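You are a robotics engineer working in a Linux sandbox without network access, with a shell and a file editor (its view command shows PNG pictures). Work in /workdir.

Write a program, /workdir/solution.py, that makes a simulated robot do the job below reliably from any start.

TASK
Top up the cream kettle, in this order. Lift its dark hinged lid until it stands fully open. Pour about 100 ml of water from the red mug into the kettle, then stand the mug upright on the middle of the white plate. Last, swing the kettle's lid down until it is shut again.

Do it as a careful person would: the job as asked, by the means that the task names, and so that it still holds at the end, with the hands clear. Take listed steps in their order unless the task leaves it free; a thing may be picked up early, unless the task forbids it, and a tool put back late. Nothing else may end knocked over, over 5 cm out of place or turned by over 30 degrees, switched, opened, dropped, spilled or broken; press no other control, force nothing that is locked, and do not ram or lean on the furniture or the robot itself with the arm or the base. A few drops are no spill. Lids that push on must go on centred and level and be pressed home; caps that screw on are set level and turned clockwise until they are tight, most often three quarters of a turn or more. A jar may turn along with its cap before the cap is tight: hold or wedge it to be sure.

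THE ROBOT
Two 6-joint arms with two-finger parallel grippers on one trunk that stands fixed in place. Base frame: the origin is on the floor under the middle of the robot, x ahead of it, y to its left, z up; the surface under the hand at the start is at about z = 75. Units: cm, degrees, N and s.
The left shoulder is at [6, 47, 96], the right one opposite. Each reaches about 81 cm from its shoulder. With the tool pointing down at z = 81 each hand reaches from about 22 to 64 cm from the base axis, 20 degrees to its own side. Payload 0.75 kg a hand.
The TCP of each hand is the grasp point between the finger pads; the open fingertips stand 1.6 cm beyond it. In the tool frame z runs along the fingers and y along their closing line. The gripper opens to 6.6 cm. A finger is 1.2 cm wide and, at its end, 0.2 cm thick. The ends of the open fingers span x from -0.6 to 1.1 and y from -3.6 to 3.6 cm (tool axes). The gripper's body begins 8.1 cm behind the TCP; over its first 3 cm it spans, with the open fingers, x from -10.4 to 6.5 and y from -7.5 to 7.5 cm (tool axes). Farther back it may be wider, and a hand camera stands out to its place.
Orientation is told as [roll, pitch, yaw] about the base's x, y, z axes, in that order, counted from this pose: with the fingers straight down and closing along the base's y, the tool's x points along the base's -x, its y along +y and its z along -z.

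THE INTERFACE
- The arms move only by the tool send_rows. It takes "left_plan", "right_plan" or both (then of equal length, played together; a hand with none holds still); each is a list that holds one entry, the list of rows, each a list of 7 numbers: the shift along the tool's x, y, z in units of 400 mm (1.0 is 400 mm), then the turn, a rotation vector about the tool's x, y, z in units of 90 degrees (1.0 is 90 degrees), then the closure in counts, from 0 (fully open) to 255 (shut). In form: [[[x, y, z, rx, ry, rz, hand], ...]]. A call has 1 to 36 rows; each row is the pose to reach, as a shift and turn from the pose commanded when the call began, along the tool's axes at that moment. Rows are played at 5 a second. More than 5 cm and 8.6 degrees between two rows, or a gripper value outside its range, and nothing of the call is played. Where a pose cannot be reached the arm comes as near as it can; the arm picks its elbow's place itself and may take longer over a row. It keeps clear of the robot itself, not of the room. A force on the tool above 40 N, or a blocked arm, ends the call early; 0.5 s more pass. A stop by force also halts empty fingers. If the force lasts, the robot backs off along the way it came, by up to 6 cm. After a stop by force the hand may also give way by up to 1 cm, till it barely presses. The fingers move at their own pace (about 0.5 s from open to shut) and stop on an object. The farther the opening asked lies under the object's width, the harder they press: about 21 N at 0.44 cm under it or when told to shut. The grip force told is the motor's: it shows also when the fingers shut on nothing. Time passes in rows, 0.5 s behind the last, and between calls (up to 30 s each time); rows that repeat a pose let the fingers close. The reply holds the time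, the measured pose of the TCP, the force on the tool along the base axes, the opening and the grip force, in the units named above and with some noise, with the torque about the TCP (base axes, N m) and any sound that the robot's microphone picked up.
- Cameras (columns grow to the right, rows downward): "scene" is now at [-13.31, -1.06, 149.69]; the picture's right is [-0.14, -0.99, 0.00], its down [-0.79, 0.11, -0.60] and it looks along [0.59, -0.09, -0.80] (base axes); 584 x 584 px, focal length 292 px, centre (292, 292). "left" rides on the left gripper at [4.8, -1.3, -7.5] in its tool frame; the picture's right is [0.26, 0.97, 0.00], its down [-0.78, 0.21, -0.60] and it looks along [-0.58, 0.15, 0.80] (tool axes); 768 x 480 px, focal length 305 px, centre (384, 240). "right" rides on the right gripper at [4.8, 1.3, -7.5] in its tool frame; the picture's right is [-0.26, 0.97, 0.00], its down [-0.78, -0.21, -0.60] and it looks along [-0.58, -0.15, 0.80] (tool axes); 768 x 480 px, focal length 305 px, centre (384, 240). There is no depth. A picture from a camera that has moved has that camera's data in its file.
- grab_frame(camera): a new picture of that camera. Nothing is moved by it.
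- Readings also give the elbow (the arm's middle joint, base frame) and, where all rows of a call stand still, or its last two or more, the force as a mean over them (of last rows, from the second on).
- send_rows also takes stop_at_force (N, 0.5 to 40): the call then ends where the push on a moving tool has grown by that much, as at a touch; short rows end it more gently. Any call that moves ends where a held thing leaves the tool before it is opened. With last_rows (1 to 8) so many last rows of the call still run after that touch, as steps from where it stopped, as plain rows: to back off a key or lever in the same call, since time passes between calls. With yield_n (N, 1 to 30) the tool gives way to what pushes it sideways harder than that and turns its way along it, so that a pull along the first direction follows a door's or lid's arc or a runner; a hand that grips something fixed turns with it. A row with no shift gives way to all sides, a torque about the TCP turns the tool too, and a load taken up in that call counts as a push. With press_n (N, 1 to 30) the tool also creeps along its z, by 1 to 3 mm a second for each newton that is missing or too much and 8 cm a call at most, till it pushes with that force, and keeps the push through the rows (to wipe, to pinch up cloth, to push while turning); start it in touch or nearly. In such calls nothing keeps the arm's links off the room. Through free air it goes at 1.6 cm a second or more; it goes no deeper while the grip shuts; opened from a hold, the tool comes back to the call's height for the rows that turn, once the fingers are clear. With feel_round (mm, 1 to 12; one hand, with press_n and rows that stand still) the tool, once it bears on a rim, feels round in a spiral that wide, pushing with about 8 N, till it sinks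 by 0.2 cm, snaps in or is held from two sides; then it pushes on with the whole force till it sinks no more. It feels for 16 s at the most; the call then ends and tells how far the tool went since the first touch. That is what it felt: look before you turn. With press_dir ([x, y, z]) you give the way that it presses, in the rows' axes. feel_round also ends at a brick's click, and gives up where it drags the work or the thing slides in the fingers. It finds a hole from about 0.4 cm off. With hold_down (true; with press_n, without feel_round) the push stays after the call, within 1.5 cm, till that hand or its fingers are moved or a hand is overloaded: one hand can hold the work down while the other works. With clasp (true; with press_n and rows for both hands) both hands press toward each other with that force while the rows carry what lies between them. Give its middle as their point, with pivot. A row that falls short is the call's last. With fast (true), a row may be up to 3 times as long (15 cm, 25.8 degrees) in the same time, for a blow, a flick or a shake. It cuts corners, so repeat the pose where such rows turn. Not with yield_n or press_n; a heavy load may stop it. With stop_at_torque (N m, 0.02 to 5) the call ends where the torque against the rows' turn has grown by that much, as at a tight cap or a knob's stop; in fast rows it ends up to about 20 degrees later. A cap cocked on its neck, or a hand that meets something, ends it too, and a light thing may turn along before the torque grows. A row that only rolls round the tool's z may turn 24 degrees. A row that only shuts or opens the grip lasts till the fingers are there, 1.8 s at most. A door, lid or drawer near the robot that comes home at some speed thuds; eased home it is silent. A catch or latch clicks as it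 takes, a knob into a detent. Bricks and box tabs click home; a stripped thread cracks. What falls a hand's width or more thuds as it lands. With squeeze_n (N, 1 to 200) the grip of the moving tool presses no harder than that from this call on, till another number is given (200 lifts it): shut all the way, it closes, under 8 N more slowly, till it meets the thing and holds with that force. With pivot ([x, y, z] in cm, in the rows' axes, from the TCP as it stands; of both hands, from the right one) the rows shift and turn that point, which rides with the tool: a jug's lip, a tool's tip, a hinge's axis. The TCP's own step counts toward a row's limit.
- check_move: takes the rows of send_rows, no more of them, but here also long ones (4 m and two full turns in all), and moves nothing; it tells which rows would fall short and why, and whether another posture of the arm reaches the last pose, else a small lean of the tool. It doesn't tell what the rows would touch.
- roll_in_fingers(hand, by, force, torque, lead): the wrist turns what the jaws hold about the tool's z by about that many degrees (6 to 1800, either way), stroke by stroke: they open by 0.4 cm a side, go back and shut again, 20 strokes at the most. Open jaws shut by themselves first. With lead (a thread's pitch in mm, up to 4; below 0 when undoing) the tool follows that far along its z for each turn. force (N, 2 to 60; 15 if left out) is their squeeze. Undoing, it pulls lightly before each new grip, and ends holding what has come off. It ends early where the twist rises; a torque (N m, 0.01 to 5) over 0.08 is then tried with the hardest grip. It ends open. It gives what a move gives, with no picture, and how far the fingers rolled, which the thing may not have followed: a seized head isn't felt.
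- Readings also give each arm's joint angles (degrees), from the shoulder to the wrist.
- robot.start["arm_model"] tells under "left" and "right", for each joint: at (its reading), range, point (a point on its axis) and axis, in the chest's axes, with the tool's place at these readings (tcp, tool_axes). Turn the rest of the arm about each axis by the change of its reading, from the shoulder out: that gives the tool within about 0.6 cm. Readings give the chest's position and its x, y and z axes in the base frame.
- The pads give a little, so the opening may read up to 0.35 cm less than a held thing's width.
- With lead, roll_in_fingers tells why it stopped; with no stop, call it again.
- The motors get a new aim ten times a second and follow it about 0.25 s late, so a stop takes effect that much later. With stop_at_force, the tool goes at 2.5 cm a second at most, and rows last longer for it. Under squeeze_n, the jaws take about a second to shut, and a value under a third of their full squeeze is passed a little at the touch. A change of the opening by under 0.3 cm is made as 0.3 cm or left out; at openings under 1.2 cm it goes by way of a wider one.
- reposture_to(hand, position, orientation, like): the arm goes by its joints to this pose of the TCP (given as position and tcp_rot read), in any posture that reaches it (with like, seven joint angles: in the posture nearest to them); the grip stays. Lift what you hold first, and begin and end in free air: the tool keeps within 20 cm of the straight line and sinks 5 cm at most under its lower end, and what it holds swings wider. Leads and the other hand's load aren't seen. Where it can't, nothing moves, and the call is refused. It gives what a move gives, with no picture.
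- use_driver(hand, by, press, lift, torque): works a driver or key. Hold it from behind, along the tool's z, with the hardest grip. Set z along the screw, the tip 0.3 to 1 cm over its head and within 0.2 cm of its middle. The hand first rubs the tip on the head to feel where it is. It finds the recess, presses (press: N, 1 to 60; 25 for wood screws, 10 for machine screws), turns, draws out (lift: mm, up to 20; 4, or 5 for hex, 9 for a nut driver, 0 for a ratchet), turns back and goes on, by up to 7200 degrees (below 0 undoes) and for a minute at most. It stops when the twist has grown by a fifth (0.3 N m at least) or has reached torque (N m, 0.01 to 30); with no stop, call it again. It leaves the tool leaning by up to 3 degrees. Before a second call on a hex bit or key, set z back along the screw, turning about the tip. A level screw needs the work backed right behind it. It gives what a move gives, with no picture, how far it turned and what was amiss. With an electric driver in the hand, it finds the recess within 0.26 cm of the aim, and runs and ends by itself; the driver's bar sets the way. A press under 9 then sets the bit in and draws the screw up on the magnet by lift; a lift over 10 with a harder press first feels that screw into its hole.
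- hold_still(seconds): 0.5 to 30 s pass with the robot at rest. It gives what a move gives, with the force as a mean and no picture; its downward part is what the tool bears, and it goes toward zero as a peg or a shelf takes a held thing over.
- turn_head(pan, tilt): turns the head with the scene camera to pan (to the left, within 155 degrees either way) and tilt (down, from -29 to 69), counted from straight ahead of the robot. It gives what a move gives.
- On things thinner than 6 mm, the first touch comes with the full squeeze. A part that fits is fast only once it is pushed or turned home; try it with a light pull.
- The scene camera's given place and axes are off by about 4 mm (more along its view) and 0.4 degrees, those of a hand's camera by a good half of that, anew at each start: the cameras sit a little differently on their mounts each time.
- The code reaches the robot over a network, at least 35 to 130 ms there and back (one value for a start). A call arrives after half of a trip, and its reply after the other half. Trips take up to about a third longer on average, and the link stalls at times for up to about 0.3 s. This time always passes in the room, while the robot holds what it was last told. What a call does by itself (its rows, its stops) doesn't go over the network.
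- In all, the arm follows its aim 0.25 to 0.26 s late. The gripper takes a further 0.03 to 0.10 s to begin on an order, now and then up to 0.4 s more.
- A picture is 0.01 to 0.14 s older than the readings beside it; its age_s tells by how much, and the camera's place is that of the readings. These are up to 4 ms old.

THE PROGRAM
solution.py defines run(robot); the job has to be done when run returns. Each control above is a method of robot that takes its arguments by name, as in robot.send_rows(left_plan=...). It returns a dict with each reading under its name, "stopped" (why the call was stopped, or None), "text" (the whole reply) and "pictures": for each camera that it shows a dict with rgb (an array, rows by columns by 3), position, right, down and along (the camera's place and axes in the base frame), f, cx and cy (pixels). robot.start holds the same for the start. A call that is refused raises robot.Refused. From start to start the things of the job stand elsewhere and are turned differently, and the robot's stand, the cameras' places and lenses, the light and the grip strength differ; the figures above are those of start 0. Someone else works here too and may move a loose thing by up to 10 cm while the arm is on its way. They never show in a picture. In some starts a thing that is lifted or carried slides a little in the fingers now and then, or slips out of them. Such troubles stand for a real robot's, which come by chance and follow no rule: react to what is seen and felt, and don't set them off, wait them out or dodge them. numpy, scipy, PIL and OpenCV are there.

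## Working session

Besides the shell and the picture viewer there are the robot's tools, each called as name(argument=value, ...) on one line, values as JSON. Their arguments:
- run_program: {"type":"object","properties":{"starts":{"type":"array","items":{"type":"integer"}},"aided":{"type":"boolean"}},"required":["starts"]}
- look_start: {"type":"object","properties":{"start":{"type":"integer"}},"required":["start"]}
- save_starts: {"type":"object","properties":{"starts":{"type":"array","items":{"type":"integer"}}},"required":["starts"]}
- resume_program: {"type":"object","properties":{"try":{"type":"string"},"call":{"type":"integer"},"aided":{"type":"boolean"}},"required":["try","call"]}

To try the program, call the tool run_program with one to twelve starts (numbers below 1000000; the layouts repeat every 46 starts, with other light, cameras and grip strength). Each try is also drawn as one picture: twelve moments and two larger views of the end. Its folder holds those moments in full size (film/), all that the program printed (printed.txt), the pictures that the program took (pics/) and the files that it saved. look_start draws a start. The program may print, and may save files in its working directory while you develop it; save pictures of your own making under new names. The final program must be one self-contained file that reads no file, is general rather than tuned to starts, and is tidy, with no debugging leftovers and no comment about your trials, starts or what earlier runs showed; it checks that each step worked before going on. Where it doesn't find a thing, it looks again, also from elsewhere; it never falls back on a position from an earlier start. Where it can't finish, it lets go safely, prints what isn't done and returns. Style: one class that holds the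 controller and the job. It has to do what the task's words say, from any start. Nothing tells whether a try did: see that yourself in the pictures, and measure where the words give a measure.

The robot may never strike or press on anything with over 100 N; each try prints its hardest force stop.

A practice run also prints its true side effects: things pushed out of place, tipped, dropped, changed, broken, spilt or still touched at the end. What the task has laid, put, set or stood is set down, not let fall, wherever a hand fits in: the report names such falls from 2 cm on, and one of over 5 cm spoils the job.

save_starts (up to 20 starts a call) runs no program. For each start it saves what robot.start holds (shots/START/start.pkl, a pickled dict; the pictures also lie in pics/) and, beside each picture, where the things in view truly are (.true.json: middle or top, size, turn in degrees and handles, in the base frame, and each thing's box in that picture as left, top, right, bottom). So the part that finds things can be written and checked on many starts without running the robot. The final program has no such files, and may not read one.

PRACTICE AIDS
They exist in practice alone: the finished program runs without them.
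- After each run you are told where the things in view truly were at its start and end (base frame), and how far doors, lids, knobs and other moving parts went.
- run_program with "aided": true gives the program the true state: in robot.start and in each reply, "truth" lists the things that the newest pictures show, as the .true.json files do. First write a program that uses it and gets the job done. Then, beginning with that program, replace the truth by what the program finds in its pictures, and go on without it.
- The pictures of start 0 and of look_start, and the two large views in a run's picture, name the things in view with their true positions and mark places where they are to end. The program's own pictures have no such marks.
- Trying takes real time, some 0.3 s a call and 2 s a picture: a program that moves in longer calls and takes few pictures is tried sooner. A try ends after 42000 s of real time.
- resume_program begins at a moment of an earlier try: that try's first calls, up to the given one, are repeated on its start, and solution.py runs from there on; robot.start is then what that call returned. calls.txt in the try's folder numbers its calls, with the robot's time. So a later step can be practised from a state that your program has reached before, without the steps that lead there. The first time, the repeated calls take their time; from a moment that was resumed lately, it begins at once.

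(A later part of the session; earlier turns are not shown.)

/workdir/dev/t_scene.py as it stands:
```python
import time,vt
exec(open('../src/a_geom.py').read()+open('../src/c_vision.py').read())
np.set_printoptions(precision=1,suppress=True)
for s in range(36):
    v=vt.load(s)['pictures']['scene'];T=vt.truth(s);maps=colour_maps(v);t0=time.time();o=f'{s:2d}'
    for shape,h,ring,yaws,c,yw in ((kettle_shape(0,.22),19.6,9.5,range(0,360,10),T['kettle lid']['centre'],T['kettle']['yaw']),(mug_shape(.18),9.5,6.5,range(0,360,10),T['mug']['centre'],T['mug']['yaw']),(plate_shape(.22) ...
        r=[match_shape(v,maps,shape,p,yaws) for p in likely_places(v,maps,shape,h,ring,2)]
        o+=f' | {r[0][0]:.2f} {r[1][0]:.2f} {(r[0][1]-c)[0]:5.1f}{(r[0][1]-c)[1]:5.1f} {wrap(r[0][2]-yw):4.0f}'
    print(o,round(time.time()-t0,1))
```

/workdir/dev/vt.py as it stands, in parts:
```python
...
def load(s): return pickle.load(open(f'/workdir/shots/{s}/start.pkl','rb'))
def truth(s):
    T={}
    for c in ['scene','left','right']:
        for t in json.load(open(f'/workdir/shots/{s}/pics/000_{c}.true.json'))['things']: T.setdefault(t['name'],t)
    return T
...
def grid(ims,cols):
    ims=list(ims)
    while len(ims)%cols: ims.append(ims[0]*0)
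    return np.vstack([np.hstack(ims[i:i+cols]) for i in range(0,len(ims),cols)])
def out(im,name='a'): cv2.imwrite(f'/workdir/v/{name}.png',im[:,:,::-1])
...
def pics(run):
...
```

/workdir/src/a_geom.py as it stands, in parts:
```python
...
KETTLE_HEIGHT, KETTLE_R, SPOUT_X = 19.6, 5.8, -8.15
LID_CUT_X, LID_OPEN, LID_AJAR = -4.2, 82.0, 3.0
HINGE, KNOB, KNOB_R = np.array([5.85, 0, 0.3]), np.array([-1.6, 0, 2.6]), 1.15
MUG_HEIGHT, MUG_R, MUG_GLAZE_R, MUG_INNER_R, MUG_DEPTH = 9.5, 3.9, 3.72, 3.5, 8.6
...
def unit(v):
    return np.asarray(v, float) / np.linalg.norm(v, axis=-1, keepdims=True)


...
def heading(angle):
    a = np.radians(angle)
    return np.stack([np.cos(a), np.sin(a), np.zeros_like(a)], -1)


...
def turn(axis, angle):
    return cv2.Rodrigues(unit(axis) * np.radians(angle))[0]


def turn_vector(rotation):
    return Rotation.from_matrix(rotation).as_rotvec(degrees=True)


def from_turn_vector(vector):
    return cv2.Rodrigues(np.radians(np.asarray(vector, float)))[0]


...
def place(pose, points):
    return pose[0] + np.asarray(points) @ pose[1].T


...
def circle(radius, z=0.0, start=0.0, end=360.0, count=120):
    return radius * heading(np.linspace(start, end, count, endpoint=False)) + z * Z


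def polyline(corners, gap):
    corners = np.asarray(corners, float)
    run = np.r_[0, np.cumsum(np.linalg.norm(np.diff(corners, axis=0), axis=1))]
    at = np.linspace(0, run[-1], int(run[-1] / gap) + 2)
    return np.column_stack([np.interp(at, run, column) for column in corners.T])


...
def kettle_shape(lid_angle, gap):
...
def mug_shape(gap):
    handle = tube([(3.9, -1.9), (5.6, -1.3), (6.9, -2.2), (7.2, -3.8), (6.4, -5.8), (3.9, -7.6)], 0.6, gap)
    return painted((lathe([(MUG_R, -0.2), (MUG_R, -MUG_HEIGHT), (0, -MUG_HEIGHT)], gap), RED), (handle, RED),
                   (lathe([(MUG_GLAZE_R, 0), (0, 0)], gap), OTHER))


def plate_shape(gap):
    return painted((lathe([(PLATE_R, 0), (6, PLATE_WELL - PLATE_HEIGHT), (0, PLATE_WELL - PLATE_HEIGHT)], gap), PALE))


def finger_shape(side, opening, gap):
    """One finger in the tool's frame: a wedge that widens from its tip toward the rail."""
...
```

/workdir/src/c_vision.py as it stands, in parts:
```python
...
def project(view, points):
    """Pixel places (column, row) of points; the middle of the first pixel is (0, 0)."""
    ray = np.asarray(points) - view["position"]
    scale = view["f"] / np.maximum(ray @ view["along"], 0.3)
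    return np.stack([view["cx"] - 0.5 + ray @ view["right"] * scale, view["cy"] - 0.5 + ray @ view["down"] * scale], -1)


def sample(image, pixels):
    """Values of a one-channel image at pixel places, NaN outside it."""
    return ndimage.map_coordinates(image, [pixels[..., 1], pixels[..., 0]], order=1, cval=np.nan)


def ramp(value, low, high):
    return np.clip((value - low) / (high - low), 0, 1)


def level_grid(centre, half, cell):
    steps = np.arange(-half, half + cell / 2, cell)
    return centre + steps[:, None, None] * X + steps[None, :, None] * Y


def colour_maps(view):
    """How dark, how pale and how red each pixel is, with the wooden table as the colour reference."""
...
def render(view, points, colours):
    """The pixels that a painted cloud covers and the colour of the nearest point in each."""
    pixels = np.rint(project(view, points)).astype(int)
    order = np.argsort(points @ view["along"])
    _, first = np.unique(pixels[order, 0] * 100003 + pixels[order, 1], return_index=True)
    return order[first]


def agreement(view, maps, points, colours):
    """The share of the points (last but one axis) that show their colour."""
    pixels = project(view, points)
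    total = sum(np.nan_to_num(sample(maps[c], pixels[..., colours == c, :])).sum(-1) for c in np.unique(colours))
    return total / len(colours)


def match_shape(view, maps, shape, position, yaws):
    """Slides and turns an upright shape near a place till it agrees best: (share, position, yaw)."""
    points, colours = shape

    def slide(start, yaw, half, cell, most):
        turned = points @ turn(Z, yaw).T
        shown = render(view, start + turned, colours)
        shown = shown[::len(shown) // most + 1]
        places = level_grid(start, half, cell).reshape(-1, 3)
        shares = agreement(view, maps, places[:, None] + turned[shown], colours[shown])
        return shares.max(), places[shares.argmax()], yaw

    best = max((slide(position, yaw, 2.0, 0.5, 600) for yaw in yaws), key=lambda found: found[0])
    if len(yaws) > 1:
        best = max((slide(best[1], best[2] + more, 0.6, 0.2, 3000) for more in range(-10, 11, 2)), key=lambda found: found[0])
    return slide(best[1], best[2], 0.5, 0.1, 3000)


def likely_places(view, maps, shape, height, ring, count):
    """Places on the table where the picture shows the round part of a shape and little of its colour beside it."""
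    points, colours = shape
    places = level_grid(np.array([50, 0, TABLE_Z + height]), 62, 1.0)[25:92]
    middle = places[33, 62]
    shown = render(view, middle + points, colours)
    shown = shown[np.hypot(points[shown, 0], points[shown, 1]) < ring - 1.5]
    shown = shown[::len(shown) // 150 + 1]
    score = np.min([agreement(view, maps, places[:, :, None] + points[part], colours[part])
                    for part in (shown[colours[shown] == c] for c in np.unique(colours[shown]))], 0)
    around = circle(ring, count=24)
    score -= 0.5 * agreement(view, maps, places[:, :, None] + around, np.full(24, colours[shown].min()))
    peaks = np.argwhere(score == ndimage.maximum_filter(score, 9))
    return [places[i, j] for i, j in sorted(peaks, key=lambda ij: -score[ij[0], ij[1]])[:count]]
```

```bash
cd /workdir/dev
python3 - <<'E'
s=open('../src/c_vision.py').read()
a=s.index('def match_shape');b=s.index('def likely_places')
s=s[:a]+'''def match_shape(view, maps, shape, position, yaws):
    """Slides and turns an upright shape near a place till it covers most of its colours."""
    points, colours = shape

    def slide(start, yaw, half, cell):
        turned = points @ turn(Z, yaw).T
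        shown = render(view, start + turned, colours)
        places = level_grid(start, half, cell).reshape(-1, 3)
        shares = agreement(view, maps, places[:, None] + turned[shown], colours[shown])
        return {"score": (shares.max() - 0.35) * len(shown), "share": shares.max(), "at": places[shares.argmax()], "yaw": yaw}

    def best_of(start, some_yaws, half, cell):
        return max((slide(start, yaw, half, cell) for yaw in some_yaws), key=lambda found: found["score"])

    best = best_of(slide(position, yaws[0], 3.0, 0.6)["at"], yaws, 1.0, 0.5)
    if len(yaws) > 1:
        best = best_of(best["at"], best["yaw"] + np.arange(-8, 9, 2), 0.6, 0.2)
    return slide(best["at"], best["yaw"], 0.5, 0.1)


'''+s[b:]
open('../src/c_vision.py','w').write(s)
s=open('t_scene.py').read()
s=s.replace("T['mug']['centre']","T['mug']['centre']-1.9*heading(T['mug']['yaw'])").replace("r=[match_shape(v,maps,shape,p,yaws)","r=[list(match_shape(v,maps,shape,p,yaws).values())[1:]")
open('t_scene.py','w').write(s)
E
python3 t_scene.py; cat > z7.py <<'E'
import vt
exec(open('../src/a_geom.py').read()+open('../src/c_vision.py').read())
ims=[]
for s in (3,8,24,32,16,25):
    v=vt.load(s)['pictures']['scene'];m=colour_maps(v)
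    im=(np.stack([m[2],m[1],m[0]],-1)*255).astype(np.uint8)
    ims+=[v['rgb'][150:370,90:470],im[150:370,90:470]]
vt.out(vt.grid(ims,4))
E
python3 z7.py
```

```text
 0 | 0.75 0.53  -0.7 -0.1    1 | 0.86 0.35  -0.4  0.2    1 | 0.97 0.91  -0.2  0.3    0 1.3
 1 | 0.77 0.76  -0.5 -0.3    1 | 0.87 0.49   0.2 -0.3    1 | 0.97 0.91   0.3 -0.2    0 1.2
 2 | 0.79 0.59   0.6  0.4    0 | 0.83 0.33   0.4  0.4    2 | 0.98 0.92   0.5  0.5    0 1.0
 3 | 0.71 0.61  -0.1  0.1    2 | 0.85 0.38   0.0  0.8    7 | 0.95 0.91  -0.4  0.7    0 1.0
 4 | 0.79 0.64  -0.3 -0.5    0 | 0.83 0.37  -0.5 -0.2   -5 | 0.98 0.85  -0.8  0.3    0 0.9
 5 | 0.78 0.50   0.1 -0.5    1 | 0.71 0.31  -0.2 -0.6    3 | 1.00 0.92   0.0 -0.8    0 1.4
 6 | 0.84 0.52   0.0 -0.5    1 | 0.80 0.35  -0.2  0.0    3 | 0.99 0.90  -0.3  0.0    0 1.0
 7 | 0.79 0.62   0.6  0.4    1 | 0.81 0.32  -0.1  0.3    1 | 0.99 0.92   0.3  0.2    0 1.1
 8 | 0.71 0.72  -0.5  0.4   -2 | 0.85 0.34  -0.8  0.2    0 | 0.92 0.90  -0.7  0.4    0 1.1
 9 | 0.84 0.53   0.4 -0.9    0 | 0.89 0.35   0.1 -0.5    2 | 0.97 0.92  -0.1 -0.6    0 1.3
10 | 0.78 0.53   1.3  0.3   -1 | 0.86 0.35   0.6  0.1  -20 | 0.97 0.83   0.6  0.4    0 1.1
11 | 0.79 0.53   0.1  0.1    0 | 0.84 0.44   0.2 -0.0    1 | 0.99 0.83   0.0  0.0    0 1.3
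12 | 0.79 0.55  -0.5 -0.8    1 | 0.83 0.37  -0.4 -0.5   -3 | 0.97 0.90  -0.4 -0.4    0 1.0
13 | 0.78 0.63  -0.1 -0.8    0 | 0.79 0.33  -0.2 -0.8    2 | 0.96 0.92  -0.0 -0.6    0 1.1
14 | 0.81 0.63   0.6 -0.1    0 | 0.86 0.30   0.7  0.3  109 | 0.99 0.83   0.5  0.0    0 0.9
15 | 0.78 0.54   0.8 -0.6    0 | 0.89 0.35   0.9 -0.3   -1 | 0.97 0.92   0.9 -0.1    0 1.2
16 | 0.77 0.60   0.5  1.7    0 | 0.84 0.33  -0.2  0.9   -3 | 0.99 0.94  -0.4  0.8    0 0.9
17 | 0.81 0.49  -0.2  0.5    1 | 0.82 0.33  -0.5  0.7    3 | 0.97 0.93  -0.2  0.8    0 1.2
18 | 0.78 0.72   0.3 -0.9    1 | 0.88 0.41   0.2 -0.7    2 | 0.98 0.91   0.3 -0.7    0 1.1
19 | 0.81 0.75   0.4  0.5   -1 | 0.86 0.32   0.6  0.5   -4 | 0.96 0.91   0.8  0.4    0 1.0
20 | 0.81 0.53  -0.3 -0.5    1 | 0.83 0.34  -0.0 -0.1   -4 | 0.99 0.92   0.0 -0.2    0 1.3
21 | 0.79 0.52  -0.1 -0.6    0 | 0.85 0.33  -0.4 -0.3   -3 | 0.98 0.92   0.0  0.2    0 1.3
22 | 0.83 0.57  -0.4 -0.4    1 | 0.86 0.39  -0.1 -0.2    0 | 0.98 0.91  -0.3 -0.1    0 1.3
23 | 0.80 0.80  -0.2  0.2    0 | 0.84 0.34  -0.6  0.6    3 | 0.94 0.93  -0.4  0.5    0 1.2
24 | 0.68 0.49   1.0  0.2    2 | 0.79 0.33   1.2 -0.9   -8 | 1.00 0.87   0.8 -0.8    0 1.0
25 | 0.76 0.54   0.0  0.8   -1 | 0.87 0.38   0.2  0.5  -25 | 0.97 0.99   0.0  0.5    0 0.9
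26 | 0.77 0.64   0.1 -0.1    0 | 0.80 0.35   0.4 -0.5   -3 | 0.99 0.78   0.2 -0.1    0 1.1
27 | 0.80 0.62  -0.3  0.2   -1 | 0.89 0.35   0.1  0.4    3 | 0.97 0.91   0.0  0.6    0 1.3
28 | 0.80 0.57  -0.4 -0.9    1 | 0.79 0.32   0.2 -0.9    2 | 0.99 1.00   0.2 -0.9    0 1.1
29 | 0.80 0.81   0.6  0.4    0 | 0.85 0.33   0.2 -0.3    0 | 0.99 0.91   0.3 -0.5    0 0.9
30 | 0.82 0.62   0.0  0.8    1 | 0.82 0.36  -0.3  0.5   -1 | 0.99 0.87   0.0  0.6    0 0.9
31 | 0.81 0.62  -0.2 -1.3   -1 | 0.84 0.37  -0.3 -0.7    2 | 0.98 0.92  -0.6 -0.7    0 1.2
32 | 0.56 0.80   4.5-39.0  161 | 0.86 0.30  -0.4  0.0    4 | 0.98 0.87  -0.6  0.0    0 1.0
33 | 0.74 0.46   0.1  0.6   -3 | 0.79 0.40  -0.1  0.8   -3 | 0.91 0.94  -0.3  1.0    0 1.2
34 | 0.76 0.64  -0.1  0.6    1 | 0.87 0.33  -0.1  0.5   -1 | 0.97 0.86  -0.2  0.9    0 1.3
35 | 0.77 0.52  -0.2  0.3    2 | 0.89 0.33   0.2 -0.0    2 | 0.97 0.92  -0.1  0.0    0 1.2
```

View /workdir/v/a.png

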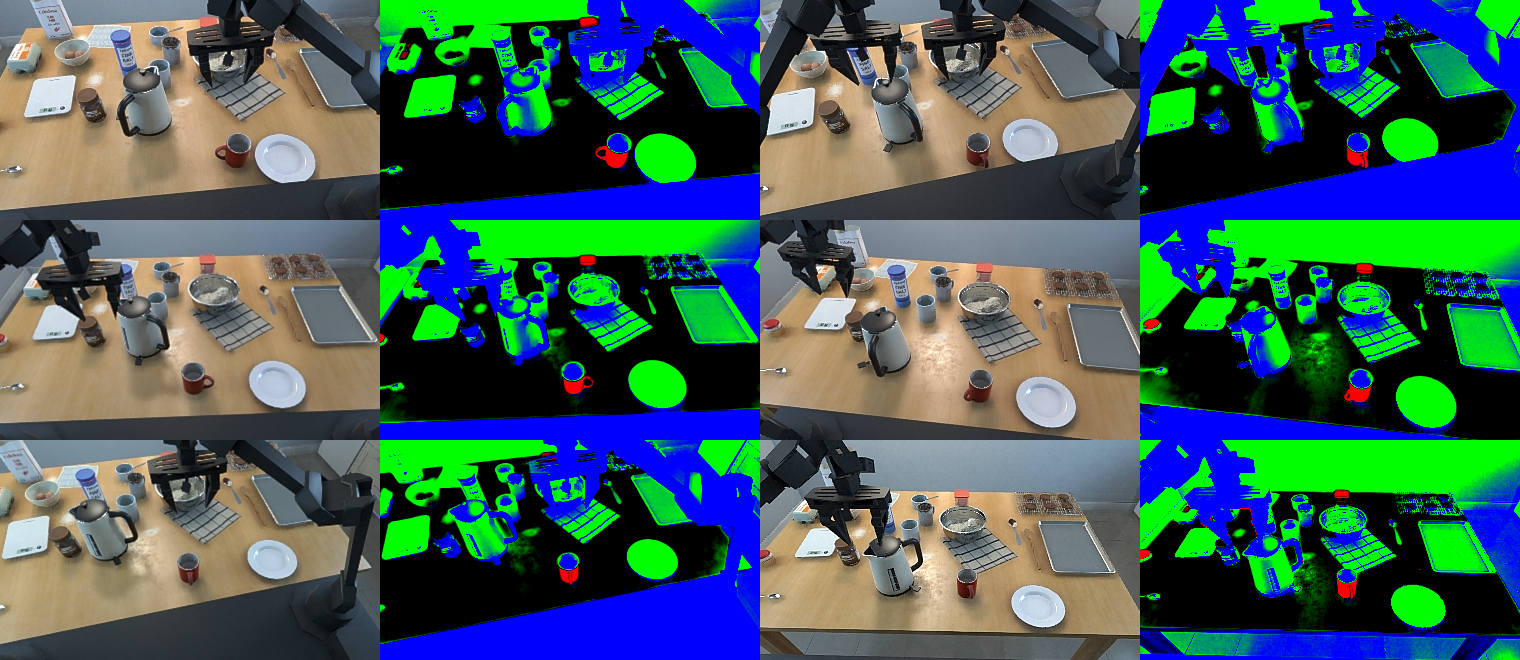

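```bash
cd /workdir/dev; python3 - <<'E'
s=open('../src/c_vision.py').read()
s=s.replace("(shares.max() - 0.35)","(shares.max() - 0.25)")
s=s.replace('''    return slide(best["at"], best["yaw"], 0.5, 0.1)
''','''    best = slide(best["at"], best["yaw"], 0.5, 0.1)
    pose = best["at"], turn(Z, best["yaw"])
    return {"pose": pose, "score": best["score"], "quality": best["share"] * outline_share(view, place(pose, points), colours)}
''')
s=s.replace('''def match_shape''','''def outline_share(view, points, colours):
    """The share of a painted cloud's outline along which the picture has an edge."""
    shown = render(view, points, colours)
    pixels = np.rint(project(view, points[shown])).astype(int)
    corner = pixels.min(0) - 6
    mask = np.zeros((pixels.max(0) - corner + 7)[::-1], np.uint8)
    mask[pixels[:, 1] - corner[1], pixels[:, 0] - corner[0]] = 1
    mask = cv2.morphologyEx(mask, cv2.MORPH_CLOSE, np.ones((3, 3), np.uint8))
    rows, columns = np.nonzero(mask > cv2.erode(mask, np.ones((3, 3), np.uint8)))
    down, right = np.gradient(ndimage.gaussian_filter(mask.astype(float), 1.5))
    normals = unit(np.column_stack([right[rows, columns], down[rows, columns]]) + 1e-9)
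    spots = np.column_stack([columns, rows]) + corner
    step = [np.nan_to_num(sample(c, spots + 1.5 * normals) - sample(c, spots - 1.5 * normals))
            for c in np.log(view["rgb"].astype(np.float32) + 20).transpose(2, 0, 1)]
    return ramp(np.abs(step).max(0), 0.08, 0.25).mean()


def match_shape''')
s+='''def finger_mask(view, tool, opening):
    """Where a hand camera sees its own fingers."""
    mask = np.zeros(view["rgb"].shape[:2], np.uint8)
    for side in (-1, 1):
        points = finger_shape(side, opening, 0.6)
        for part in (points[points[:, 2] > -4.3], points[(points[:, 2] < -4.1) & (points[:, 2] > -7.0)]):
            cv2.fillConvexPoly(mask, cv2.convexHull(project(view, place(tool, part)).astype(np.int32)), 1)
    return cv2.dilate(mask, np.ones((21, 21), np.uint8)) > 0


def brightness(view):
    image = cv2.GaussianBlur(np.log(view["rgb"].astype(np.float32) @ np.float32([0.5, 0.4, 0.1]) + 15), (0, 0), 0.8)
    return np.where(view["hidden"], np.nan, image)


def warmth(view):
    rgb = view["rgb"].astype(np.float32)
    image = cv2.GaussianBlur(rgb[..., 0] - 0.5 * (rgb[..., 1] + rgb[..., 2]), (0, 0), 0.8) / 70
    return np.where(view["hidden"], np.nan, image)


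def edge(points, sign=1.0):
    """An edge along points that run anticlockwise from above; sign 1: the feature grows outward, 0: either way."""
    return np.column_stack([points, unit(np.gradient(points, axis=0)), np.full(len(points), sign)])


def search_edges(view, feature, edges, pose, reach):
    """Moves a level outline over the picture, nearer and farther too, to where it meets the most edges."""
    cell = 0.15
    plan = sample(feature, project(view, level_grid(pose[0], reach + 10, cell)))
    slopes = [np.nan_to_num(s) for s in np.gradient(cv2.GaussianBlur(plan, (0, 0), 1.2))]
    slopes = [s / (np.hypot(*slopes) + 0.04) for s in slopes]
    points, outward = edges[:, :3] @ pose[1].T, np.cross(edges[:, 3:6] @ pose[1].T, Z) * edges[:, 6:]
    middle, span, half = len(plan) // 2, int(reach / cell), int(10 / cell)
    best = (-1.0, pose[0])
    for scale in np.arange(0.86, 1.17, 0.025):
        cells = tuple((np.rint(points[:, :2] * scale / cell).astype(int) + half).T)
        score = 0
        for slope, part in zip(slopes, outward.T):
            kernel = np.zeros((2 * half + 1,) * 2, np.float32)
            np.add.at(kernel, cells, part)
            score = score + cv2.filter2D(slope.astype(np.float32), -1, kernel)
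        score = score[middle - span:middle + span + 1, middle - span:middle + span + 1]
        spot = pose[0] + np.r_[(np.array(np.unravel_index(score.argmax(), score.shape)) - span) * cell, 0]
        best = max(best, (score.max(), view["position"] + (spot - view["position"]) / scale), key=lambda b: b[0])
    return best[1], pose[1]


def fit_edges(view, feature, edges, pose, widths=(0.7, 0.4, 0.2, 0.12), leeway=5.0):
    """Draws a pose onto the picture's edges, searching ever narrower bands: (pose, share of the edges met)."""
    def posed(change):
        return pose[0] + change[:3], from_turn_vector(change[3:]) @ pose[1]

    change = np.zeros(6)
    for width in widths:
        now = posed(change)
        pixels = project(view, place(now, edges[:, :3]))
        along = unit(project(view, place(now, edges[:, :3] + 0.01 * edges[:, 3:6])) - pixels)
        normals = np.column_stack([-along[:, 1], along[:, 0]])
        band = max(3.0, width * view["f"] / ((now[0] - view["position"]) @ view["along"]))
        steps = np.arange(-band, band + 0.01, 0.25)
        spots = pixels[:, None] + steps[:, None] * normals[:, None]
        rise = np.nan_to_num(sample(feature, spots + normals[:, None]) - sample(feature, spots - normals[:, None]))
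        rise = ndimage.gaussian_filter(rise, (0.6, 1.5))
        rise = np.where(edges[:, 6:] == 0, np.abs(rise), rise * edges[:, 6:])
        found = pixels + steps[rise.argmax(1), None] * normals
        weight = ramp(rise.max(1), 0.025, 0.08)

        def misses(change):
            return ((project(view, place(posed(change), edges[:, :3])) - found) * normals).sum(1)

        def residuals(change):
            soft = band / 5
            miss = misses(change)
            return np.r_[weight * np.sign(miss) * soft * np.sqrt(np.log1p((miss / soft) ** 2)), change[:3] / 3, 3 * change[3:] / leeway]

        change = optimize.least_squares(residuals, change, diff_step=None, max_nfev=25).x
    return posed(change), np.mean(weight * (np.abs(misses(change)) < max(1.5, band / 3)))


MUG_RIM = edge(circle(MUG_GLAZE_R))
LID_EDGES = np.vstack([edge(circle(KETTLE_R, 0.3, -132, 132)), edge(polyline([(LID_CUT_X, 3.6, 0.4), (LID_CUT_X, -3.6, 0.4)], 0.2), 0)])


'''
open('../src/c_vision.py','w').write(s)
E
cat > hv.py <<'E'
import time,vt,sys
exec(open('/workdir/src/a_geom.py').read()+open('/workdir/src/c_vision.py').read())
np.set_printoptions(precision=2,suppress=True,linewidth=200)
def toolof(p):
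    h=p['cam'];l=p['last']
    return np.array(l[h+'_position']),Rotation.from_euler('xyz',l[h+'_tcp_rot'],degrees=True).as_matrix()@np.diag([-1.,1,-1])
def prep(p):
    p['hidden']=finger_mask(p,toolof(p),p['last'][p['cam']+'_gripper_width']);return p
def draw(p,pts,im=None,col=(0,255,0)):
    if im is None:
        im=(255*(p['rgb']/255.)**.7).astype(np.uint8)
        if 'hidden' in p: im[cv2.Canny(p['hidden'].astype(np.uint8)*255,50,100)>0]=(0,0,255)
    for u,v in np.rint(project(p,pts)).astype(int):
        if 0<=v<im.shape[0] and 0<=u<im.shape[1]: im[v,u]=col
    return im
def true_mug(T): return np.r_[(T['mug']['centre']-1.9*heading(T['mug']['yaw']))[:2],T['mug']['centre'][2]+4.75],turn(Z,T['mug']['yaw'])
def true_kettle(T):
    y=T['kettle']['yaw'];return np.r_[(T['kettle']['centre']-2.8*heading(y))[:2],94.6],turn(Z,y)
E
cat > t_scene.py <<'E'
from hv import *
for s in range(36):
    v=vt.load(s)['pictures']['scene'];T=vt.truth(s);maps=colour_maps(v);o=f'{s:2d}'
    for shape,h,ring,yaws,tp in ((kettle_shape(0,.22),19.6,9.5,range(0,360,10),true_kettle(T)),(mug_shape(.18),9.5,6.5,range(0,360,10),true_mug(T)),(plate_shape(.22),2.2,11.6,[0],(T['side plate']['centre'],np.eye(3)))):
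        r=sorted([match_shape(v,maps,shape,p,yaws) for p in likely_places(v,maps,shape,h,ring,4)],key=lambda r:-r['quality']);e=r[0]['pose'][0]-tp[0]
        o+=f" | {r[0]['quality']:.2f} {r[1]['quality']:.2f} {np.hypot(e[0],e[1]):.1f} {turn_vector(r[0]['pose'][1]@tp[1].T)[2]:.0f}"
    print(o)
E
python3 t_scene.py; cat > t_hand.py <<'E'
from hv import *
ims=[]
for run,idx in (('003_start0',[0,1]),('007_start0',[6,7]),('008_start0',[0,1,2,3,4]),('008_start1',[0,1,2]),('008_start2',[0,1,2])):
    P=vt.pics(run)
    for i in idx:
        p=prep(P[i]);tp=true_mug(p['T']);f=warmth(p)
        a=search_edges(p,f,MUG_RIM,tp,5);b,q=fit_edges(p,f,MUG_RIM,a)
        print(run,i,a[0]-tp[0],b[0]-tp[0],turn_vector(b[1]@tp[1].T),round(q,2))
        if (run,i) in (('007_start0',7),('008_start0',4)):
            im=draw(p,place(b,np.vstack([MUG_RIM[:,:3],circle(MUG_INNER_R,-MUG_DEPTH),circle(3.9,-9.5)])));ims.append(draw(p,place(b,(lambda s:s[s[:,0]>4])(mug_shape(.3)[0])),im,(0,255,255)))
for run,idx in (('003_start0',[2,3,4,5,6]),('005_start0',[0,1])):
    P=vt.pics(run)
    for i in idx:
        p=prep(P[i]);tp=true_kettle(p['T']);f=brightness(p)
        a=search_edges(p,f,LID_EDGES,tp,5);b,q=fit_edges(p,f,LID_EDGES,a)
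        print(run,i,a[0]-tp[0],b[0]-tp[0],turn_vector(b[1]@tp[1].T),round(q,2))
        if (run,i) in (('003_start0',6),('003_start0',2),('003_start0',5),('005_start0',0)): ims.append(draw(p,place(b,np.vstack([LID_EDGES[:,:3],KNOB+circle(KNOB_R,count=30)]))))
vt.out(vt.grid([cv2.resize(i[:340,200:740],None,fx=1.3,fy=1.3) for i in ims],2))
E
python3 t_hand.py
```

```text
 0 | 0.70 0.30 0.8 1 | 0.85 0.25 0.4 1 | 0.97 0.42 0.4 0
 1 | 0.69 0.31 0.6 1 | 0.85 0.23 0.4 1 | 0.97 0.45 0.4 0
 2 | 0.74 0.30 0.7 0 | 0.82 0.20 0.5 2 | 0.98 0.42 0.7 0
 3 | 0.67 0.31 0.1 2 | 0.82 0.22 0.8 7 | 0.94 0.44 0.8 0
 4 | 0.72 0.37 0.6 0 | 0.80 0.16 0.5 -5 | 0.98 0.43 0.9 0
 5 | 0.71 0.28 0.5 1 | 0.56 0.17 0.7 3 | 1.00 0.31 0.8 0
 6 | 0.79 0.21 0.5 1 | 0.79 0.21 0.2 3 | 0.99 0.28 0.3 0
 7 | 0.71 0.24 0.6 1 | 0.80 0.21 0.4 1 | 0.99 0.46 0.4 0
 8 | 0.65 0.34 0.7 -2 | 0.83 0.21 0.8 0 | 0.80 0.43 0.8 0
 9 | 0.77 0.19 1.0 0 | 0.87 0.19 0.5 2 | 0.97 0.39 0.6 0
10 | 0.75 0.18 1.3 -1 | 0.80 0.08 0.6 -14 | 0.97 0.39 0.7 0
11 | 0.70 0.32 0.1 0 | 0.82 0.18 0.2 1 | 0.99 0.28 0.0 0
12 | 0.74 0.33 1.0 1 | 0.80 0.27 0.6 -5 | 0.97 0.48 0.6 0
13 | 0.72 0.40 0.8 0 | 0.78 0.18 0.5 -4 | 0.94 0.43 0.6 0
14 | 0.76 0.34 0.5 0 | 0.78 0.19 0.6 -3 | 0.99 0.43 0.5 0
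15 | 0.73 0.28 0.9 0 | 0.87 0.24 1.0 -1 | 0.97 0.41 0.9 0
16 | 0.71 0.34 1.7 2 | 0.83 0.18 1.0 3 | 0.99 0.49 0.9 0
17 | 0.73 0.31 0.5 1 | 0.80 0.16 0.9 -3 | 0.95 0.43 0.8 0
18 | 0.74 0.39 1.0 1 | 0.86 0.18 0.8 -2 | 0.98 0.42 0.8 0
19 | 0.71 0.32 0.6 -1 | 0.84 0.23 0.7 -2 | 0.96 0.46 0.9 0
20 | 0.71 0.24 0.6 1 | 0.77 0.14 0.1 -4 | 0.99 0.43 0.2 0
21 | 0.74 0.28 0.6 0 | 0.82 0.14 0.4 -3 | 0.98 0.42 0.2 0
22 | 0.75 0.33 0.6 1 | 0.84 0.21 0.2 0 | 0.98 0.42 0.3 0
23 | 0.75 0.36 0.4 0 | 0.83 0.19 0.8 3 | 0.84 0.42 0.6 0
24 | 0.61 0.33 1.1 2 | 0.77 0.15 1.5 -8 | 1.00 0.50 1.1 0
25 | 0.71 0.32 0.8 -1 | 0.86 0.19 0.5 -25 | 0.97 0.50 0.5 0
26 | 0.74 0.39 0.1 0 | 0.79 0.21 0.6 -3 | 0.99 0.48 0.2 0
27 | 0.76 0.31 0.3 -1 | 0.87 0.24 0.5 3 | 0.97 0.45 0.6 0
28 | 0.74 0.30 1.0 1 | 0.77 0.07 1.0 2 | 0.99 0.24 0.9 0
29 | 0.68 0.19 0.7 -0 | 0.84 0.21 0.3 0 | 0.99 0.46 0.6 0
30 | 0.76 0.29 0.7 1 | 0.80 0.16 0.6 -1 | 0.99 0.27 0.6 0
31 | 0.65 0.34 1.2 -1 | 0.83 0.18 0.8 2 | 0.98 0.40 0.9 0
32 | 0.73 0.30 0.5 1 | 0.85 0.16 0.4 4 | 0.98 0.46 0.6 0
33 | 0.67 0.22 0.7 -3 | 0.76 0.19 0.8 -3 | 0.79 0.41 1.0 0
34 | 0.68 0.37 0.6 1 | 0.87 0.27 0.6 -1 | 0.97 0.43 0.9 0
35 | 0.70 0.23 0.4 2 | 0.86 0.27 0.3 -4 | 0.97 0.44 0.1 0
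003_start0 0 [-0.15  0.63  0.7 ] [-0.18  0.65  0.68] [-0.    0.79 -0.  ] 1.0
003_start0 1 [-0.16  0.32  0.48] [-0.22  0.39  0.62] [ 0.55  0.8  -0.  ] 1.0
007_start0 6 [-0.35  0.48  0.54] [-0.39  0.53  0.64] [0.69 0.86 0.  ] 0.91
007_start0 7 [-0.36  0.51  0.36] [-0.38  0.4   0.48] [ 1.18  0.41 -0.  ] 0.81
008_start0 0 [-0.46  1.62  0.18] [-0.44  1.45  0.6 ] [ 1.37  1.06 -0.  ] 0.67
008_start0 1 [-0.6   1.33  0.12] [-0.41  1.17  0.51] [ 2.81  0.91 -0.  ] 0.69
008_start0 2 [-0.36  1.07 -0.19] [-0.22  0.96  0.53] [ 2.97 -1.    0.  ] 0.81
008_start0 3 [-0.44  2.41 -0.86] [-0.3   0.78  0.31] [ 3.57 -0.54 -0.06] 0.41
008_start0 4 [-0.42  0.89  0.23] [-0.22  0.83  0.28] [ 0.23 -1.75 -0.01] 0.49
008_start1 0 [ 0.88  0.01 -0.27] [ 1.07 -0.13  0.38] [-0.07 -1.93  0.  ] 0.66
008_start1 1 [ 0.56  0.18 -0.19] [0.65 0.1  0.17] [-1.58 -3.53  0.01] 0.83
008_start1 2 [ 0.8   0.02 -0.2 ] [ 0.77 -0.01  0.1 ] [-2.04 -2.76 -0.01] 0.61
008_start2 0 [-0.43  1.02  0.17] [-0.4   0.84  0.8 ] [ 0.16 -0.95  0.  ] 1.0
008_start2 1 [-0.34  0.77  0.41] [-0.34  0.66  0.7 ] [ 0.35 -0.35  0.04] 0.92
008_start2 2 [-0.06  0.51  0.96] [-0.21  0.69  0.69] [0.32 0.14 0.  ] 0.64
003_start0 2 [-0.06 -0.67  0.69] [-0.15 -0.9   0.27] [-1.13 -0.51 -3.64] 0.89
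003_start0 3 [-0.18 -0.68  0.46] [-0.23 -0.68  0.23] [-1.09  0.5  -3.36] 0.74
003_start0 4 [-0.08 -0.49  0.51] [-0.3  -0.73  0.19] [-0.12  0.26 -3.28] 0.71
003_start0 5 [ 0.09 -1.04  0.15] [-0.18 -0.74  0.24] [-1.74 -0.13 -3.45] 0.8
003_start0 6 [-1.51 -0.46  1.46] [-0.83 -1.19  0.44] [-1.28 -2.45 -2.71] 0.86
005_start0 0 [-0.13 -0.63  0.79] [-0.3  -0.69  0.18] [-0.17  0.37 -3.21] 0.68
005_start0 1 [-0.51 -0.79  0.37] [-0.33 -0.63  0.14] [-0.52  0.49 -3.11] 0.53
```

View /workdir/v/a.png

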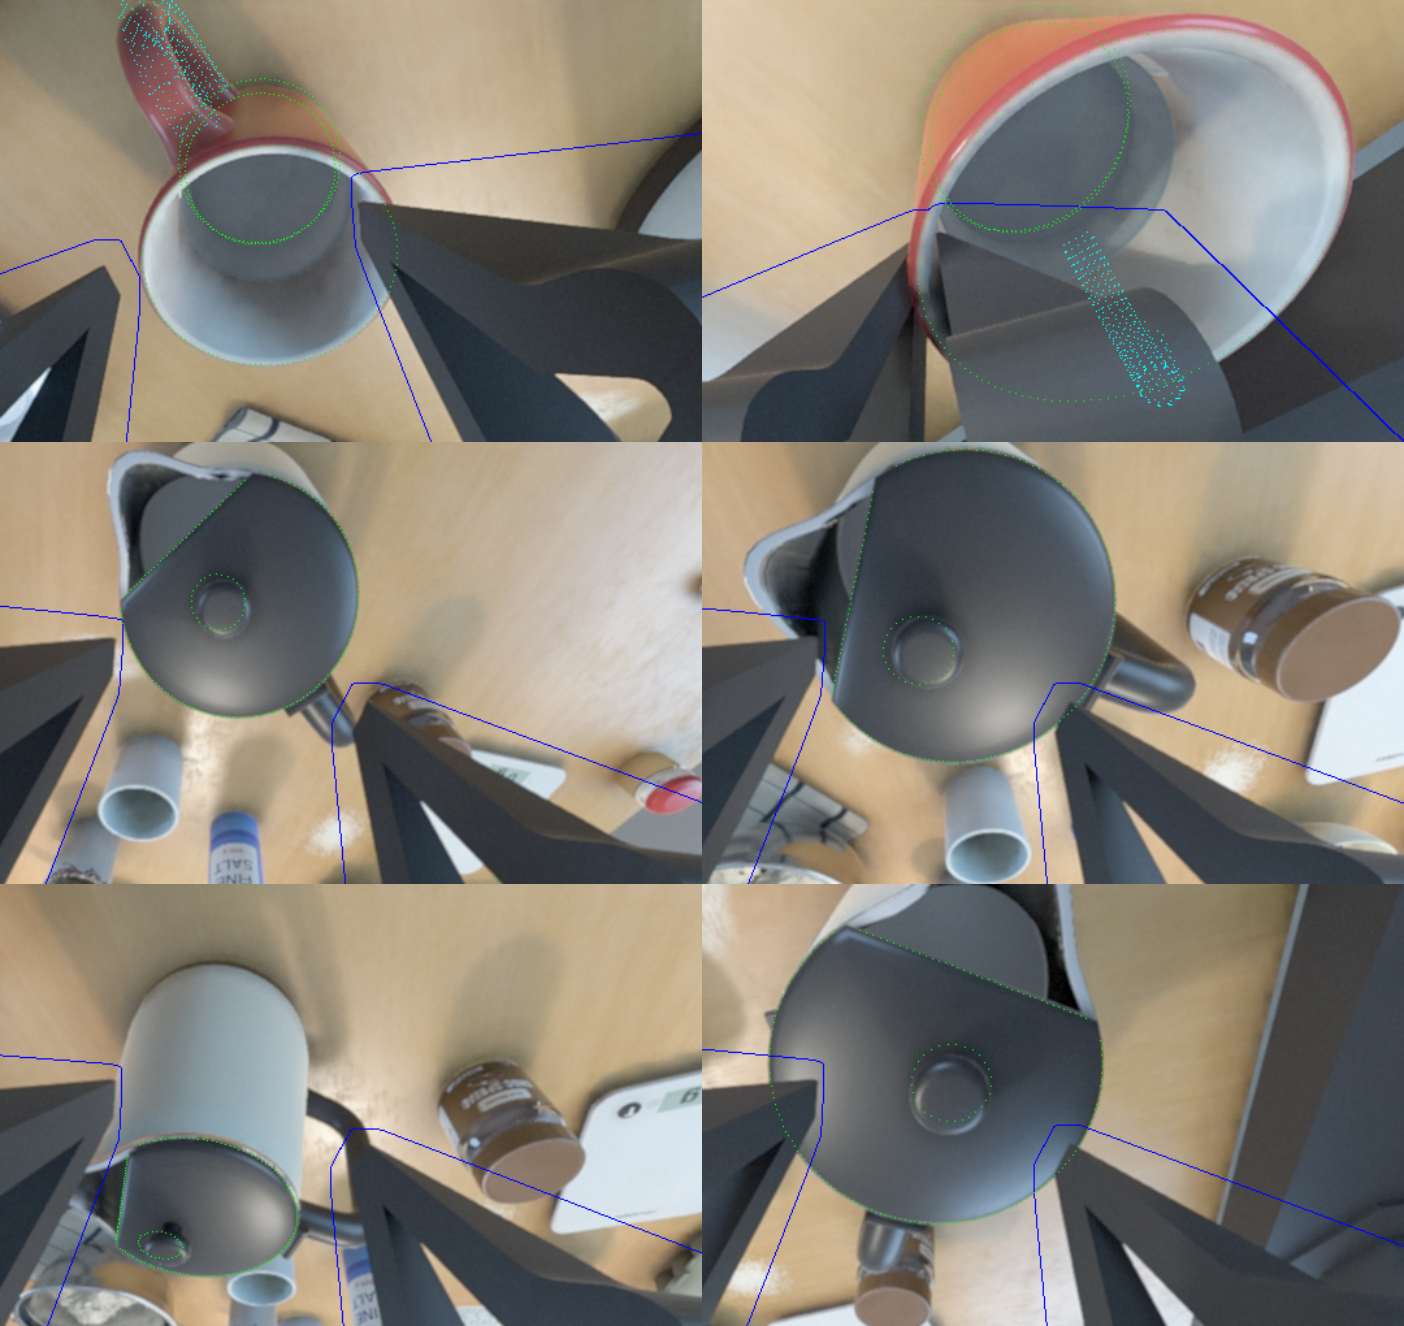

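```bash
cd /workdir; ls; ls dev src runs; wc -l src/* dev/*.py
```

```text
dev
mont.py
pics
runs
shots
solution.py
src
start0
summ.py
v
dev:
base.py
dev2.py
e1.py
e2.py
e3.py
e4.py
e5.py
hv.py
kin.py
lib.py
lp.py
t_hand.py
t_scene.py
tile.py
vt.py
z1.py
z2.py
z3.py
z4.py
z5.py
z6.py
z7.py

runs:
003_start0
004_start0
004_start1
005_start0
006_start0
007_start0
008_start0
008_start1
008_start2

src:
a_geom.py
c_vision.py
  176 src/a_geom.py
  192 src/c_vision.py
   53 dev/base.py
   39 dev/dev2.py
   26 dev/e1.py
   29 dev/e2.py
   26 dev/e3.py
   33 dev/e4.py
   30 dev/e5.py
   18 dev/hv.py
   25 dev/kin.py
  117 dev/lib.py
   11 dev/lp.py
   18 dev/t_hand.py
    7 dev/t_scene.py
   10 dev/tile.py
   44 dev/vt.py
   10 dev/z1.py
    8 dev/z2.py
   19 dev/z3.py
    7 dev/z4.py
    8 dev/z5.py
   10 dev/z6.py
    8 dev/z7.py
  924 total
```

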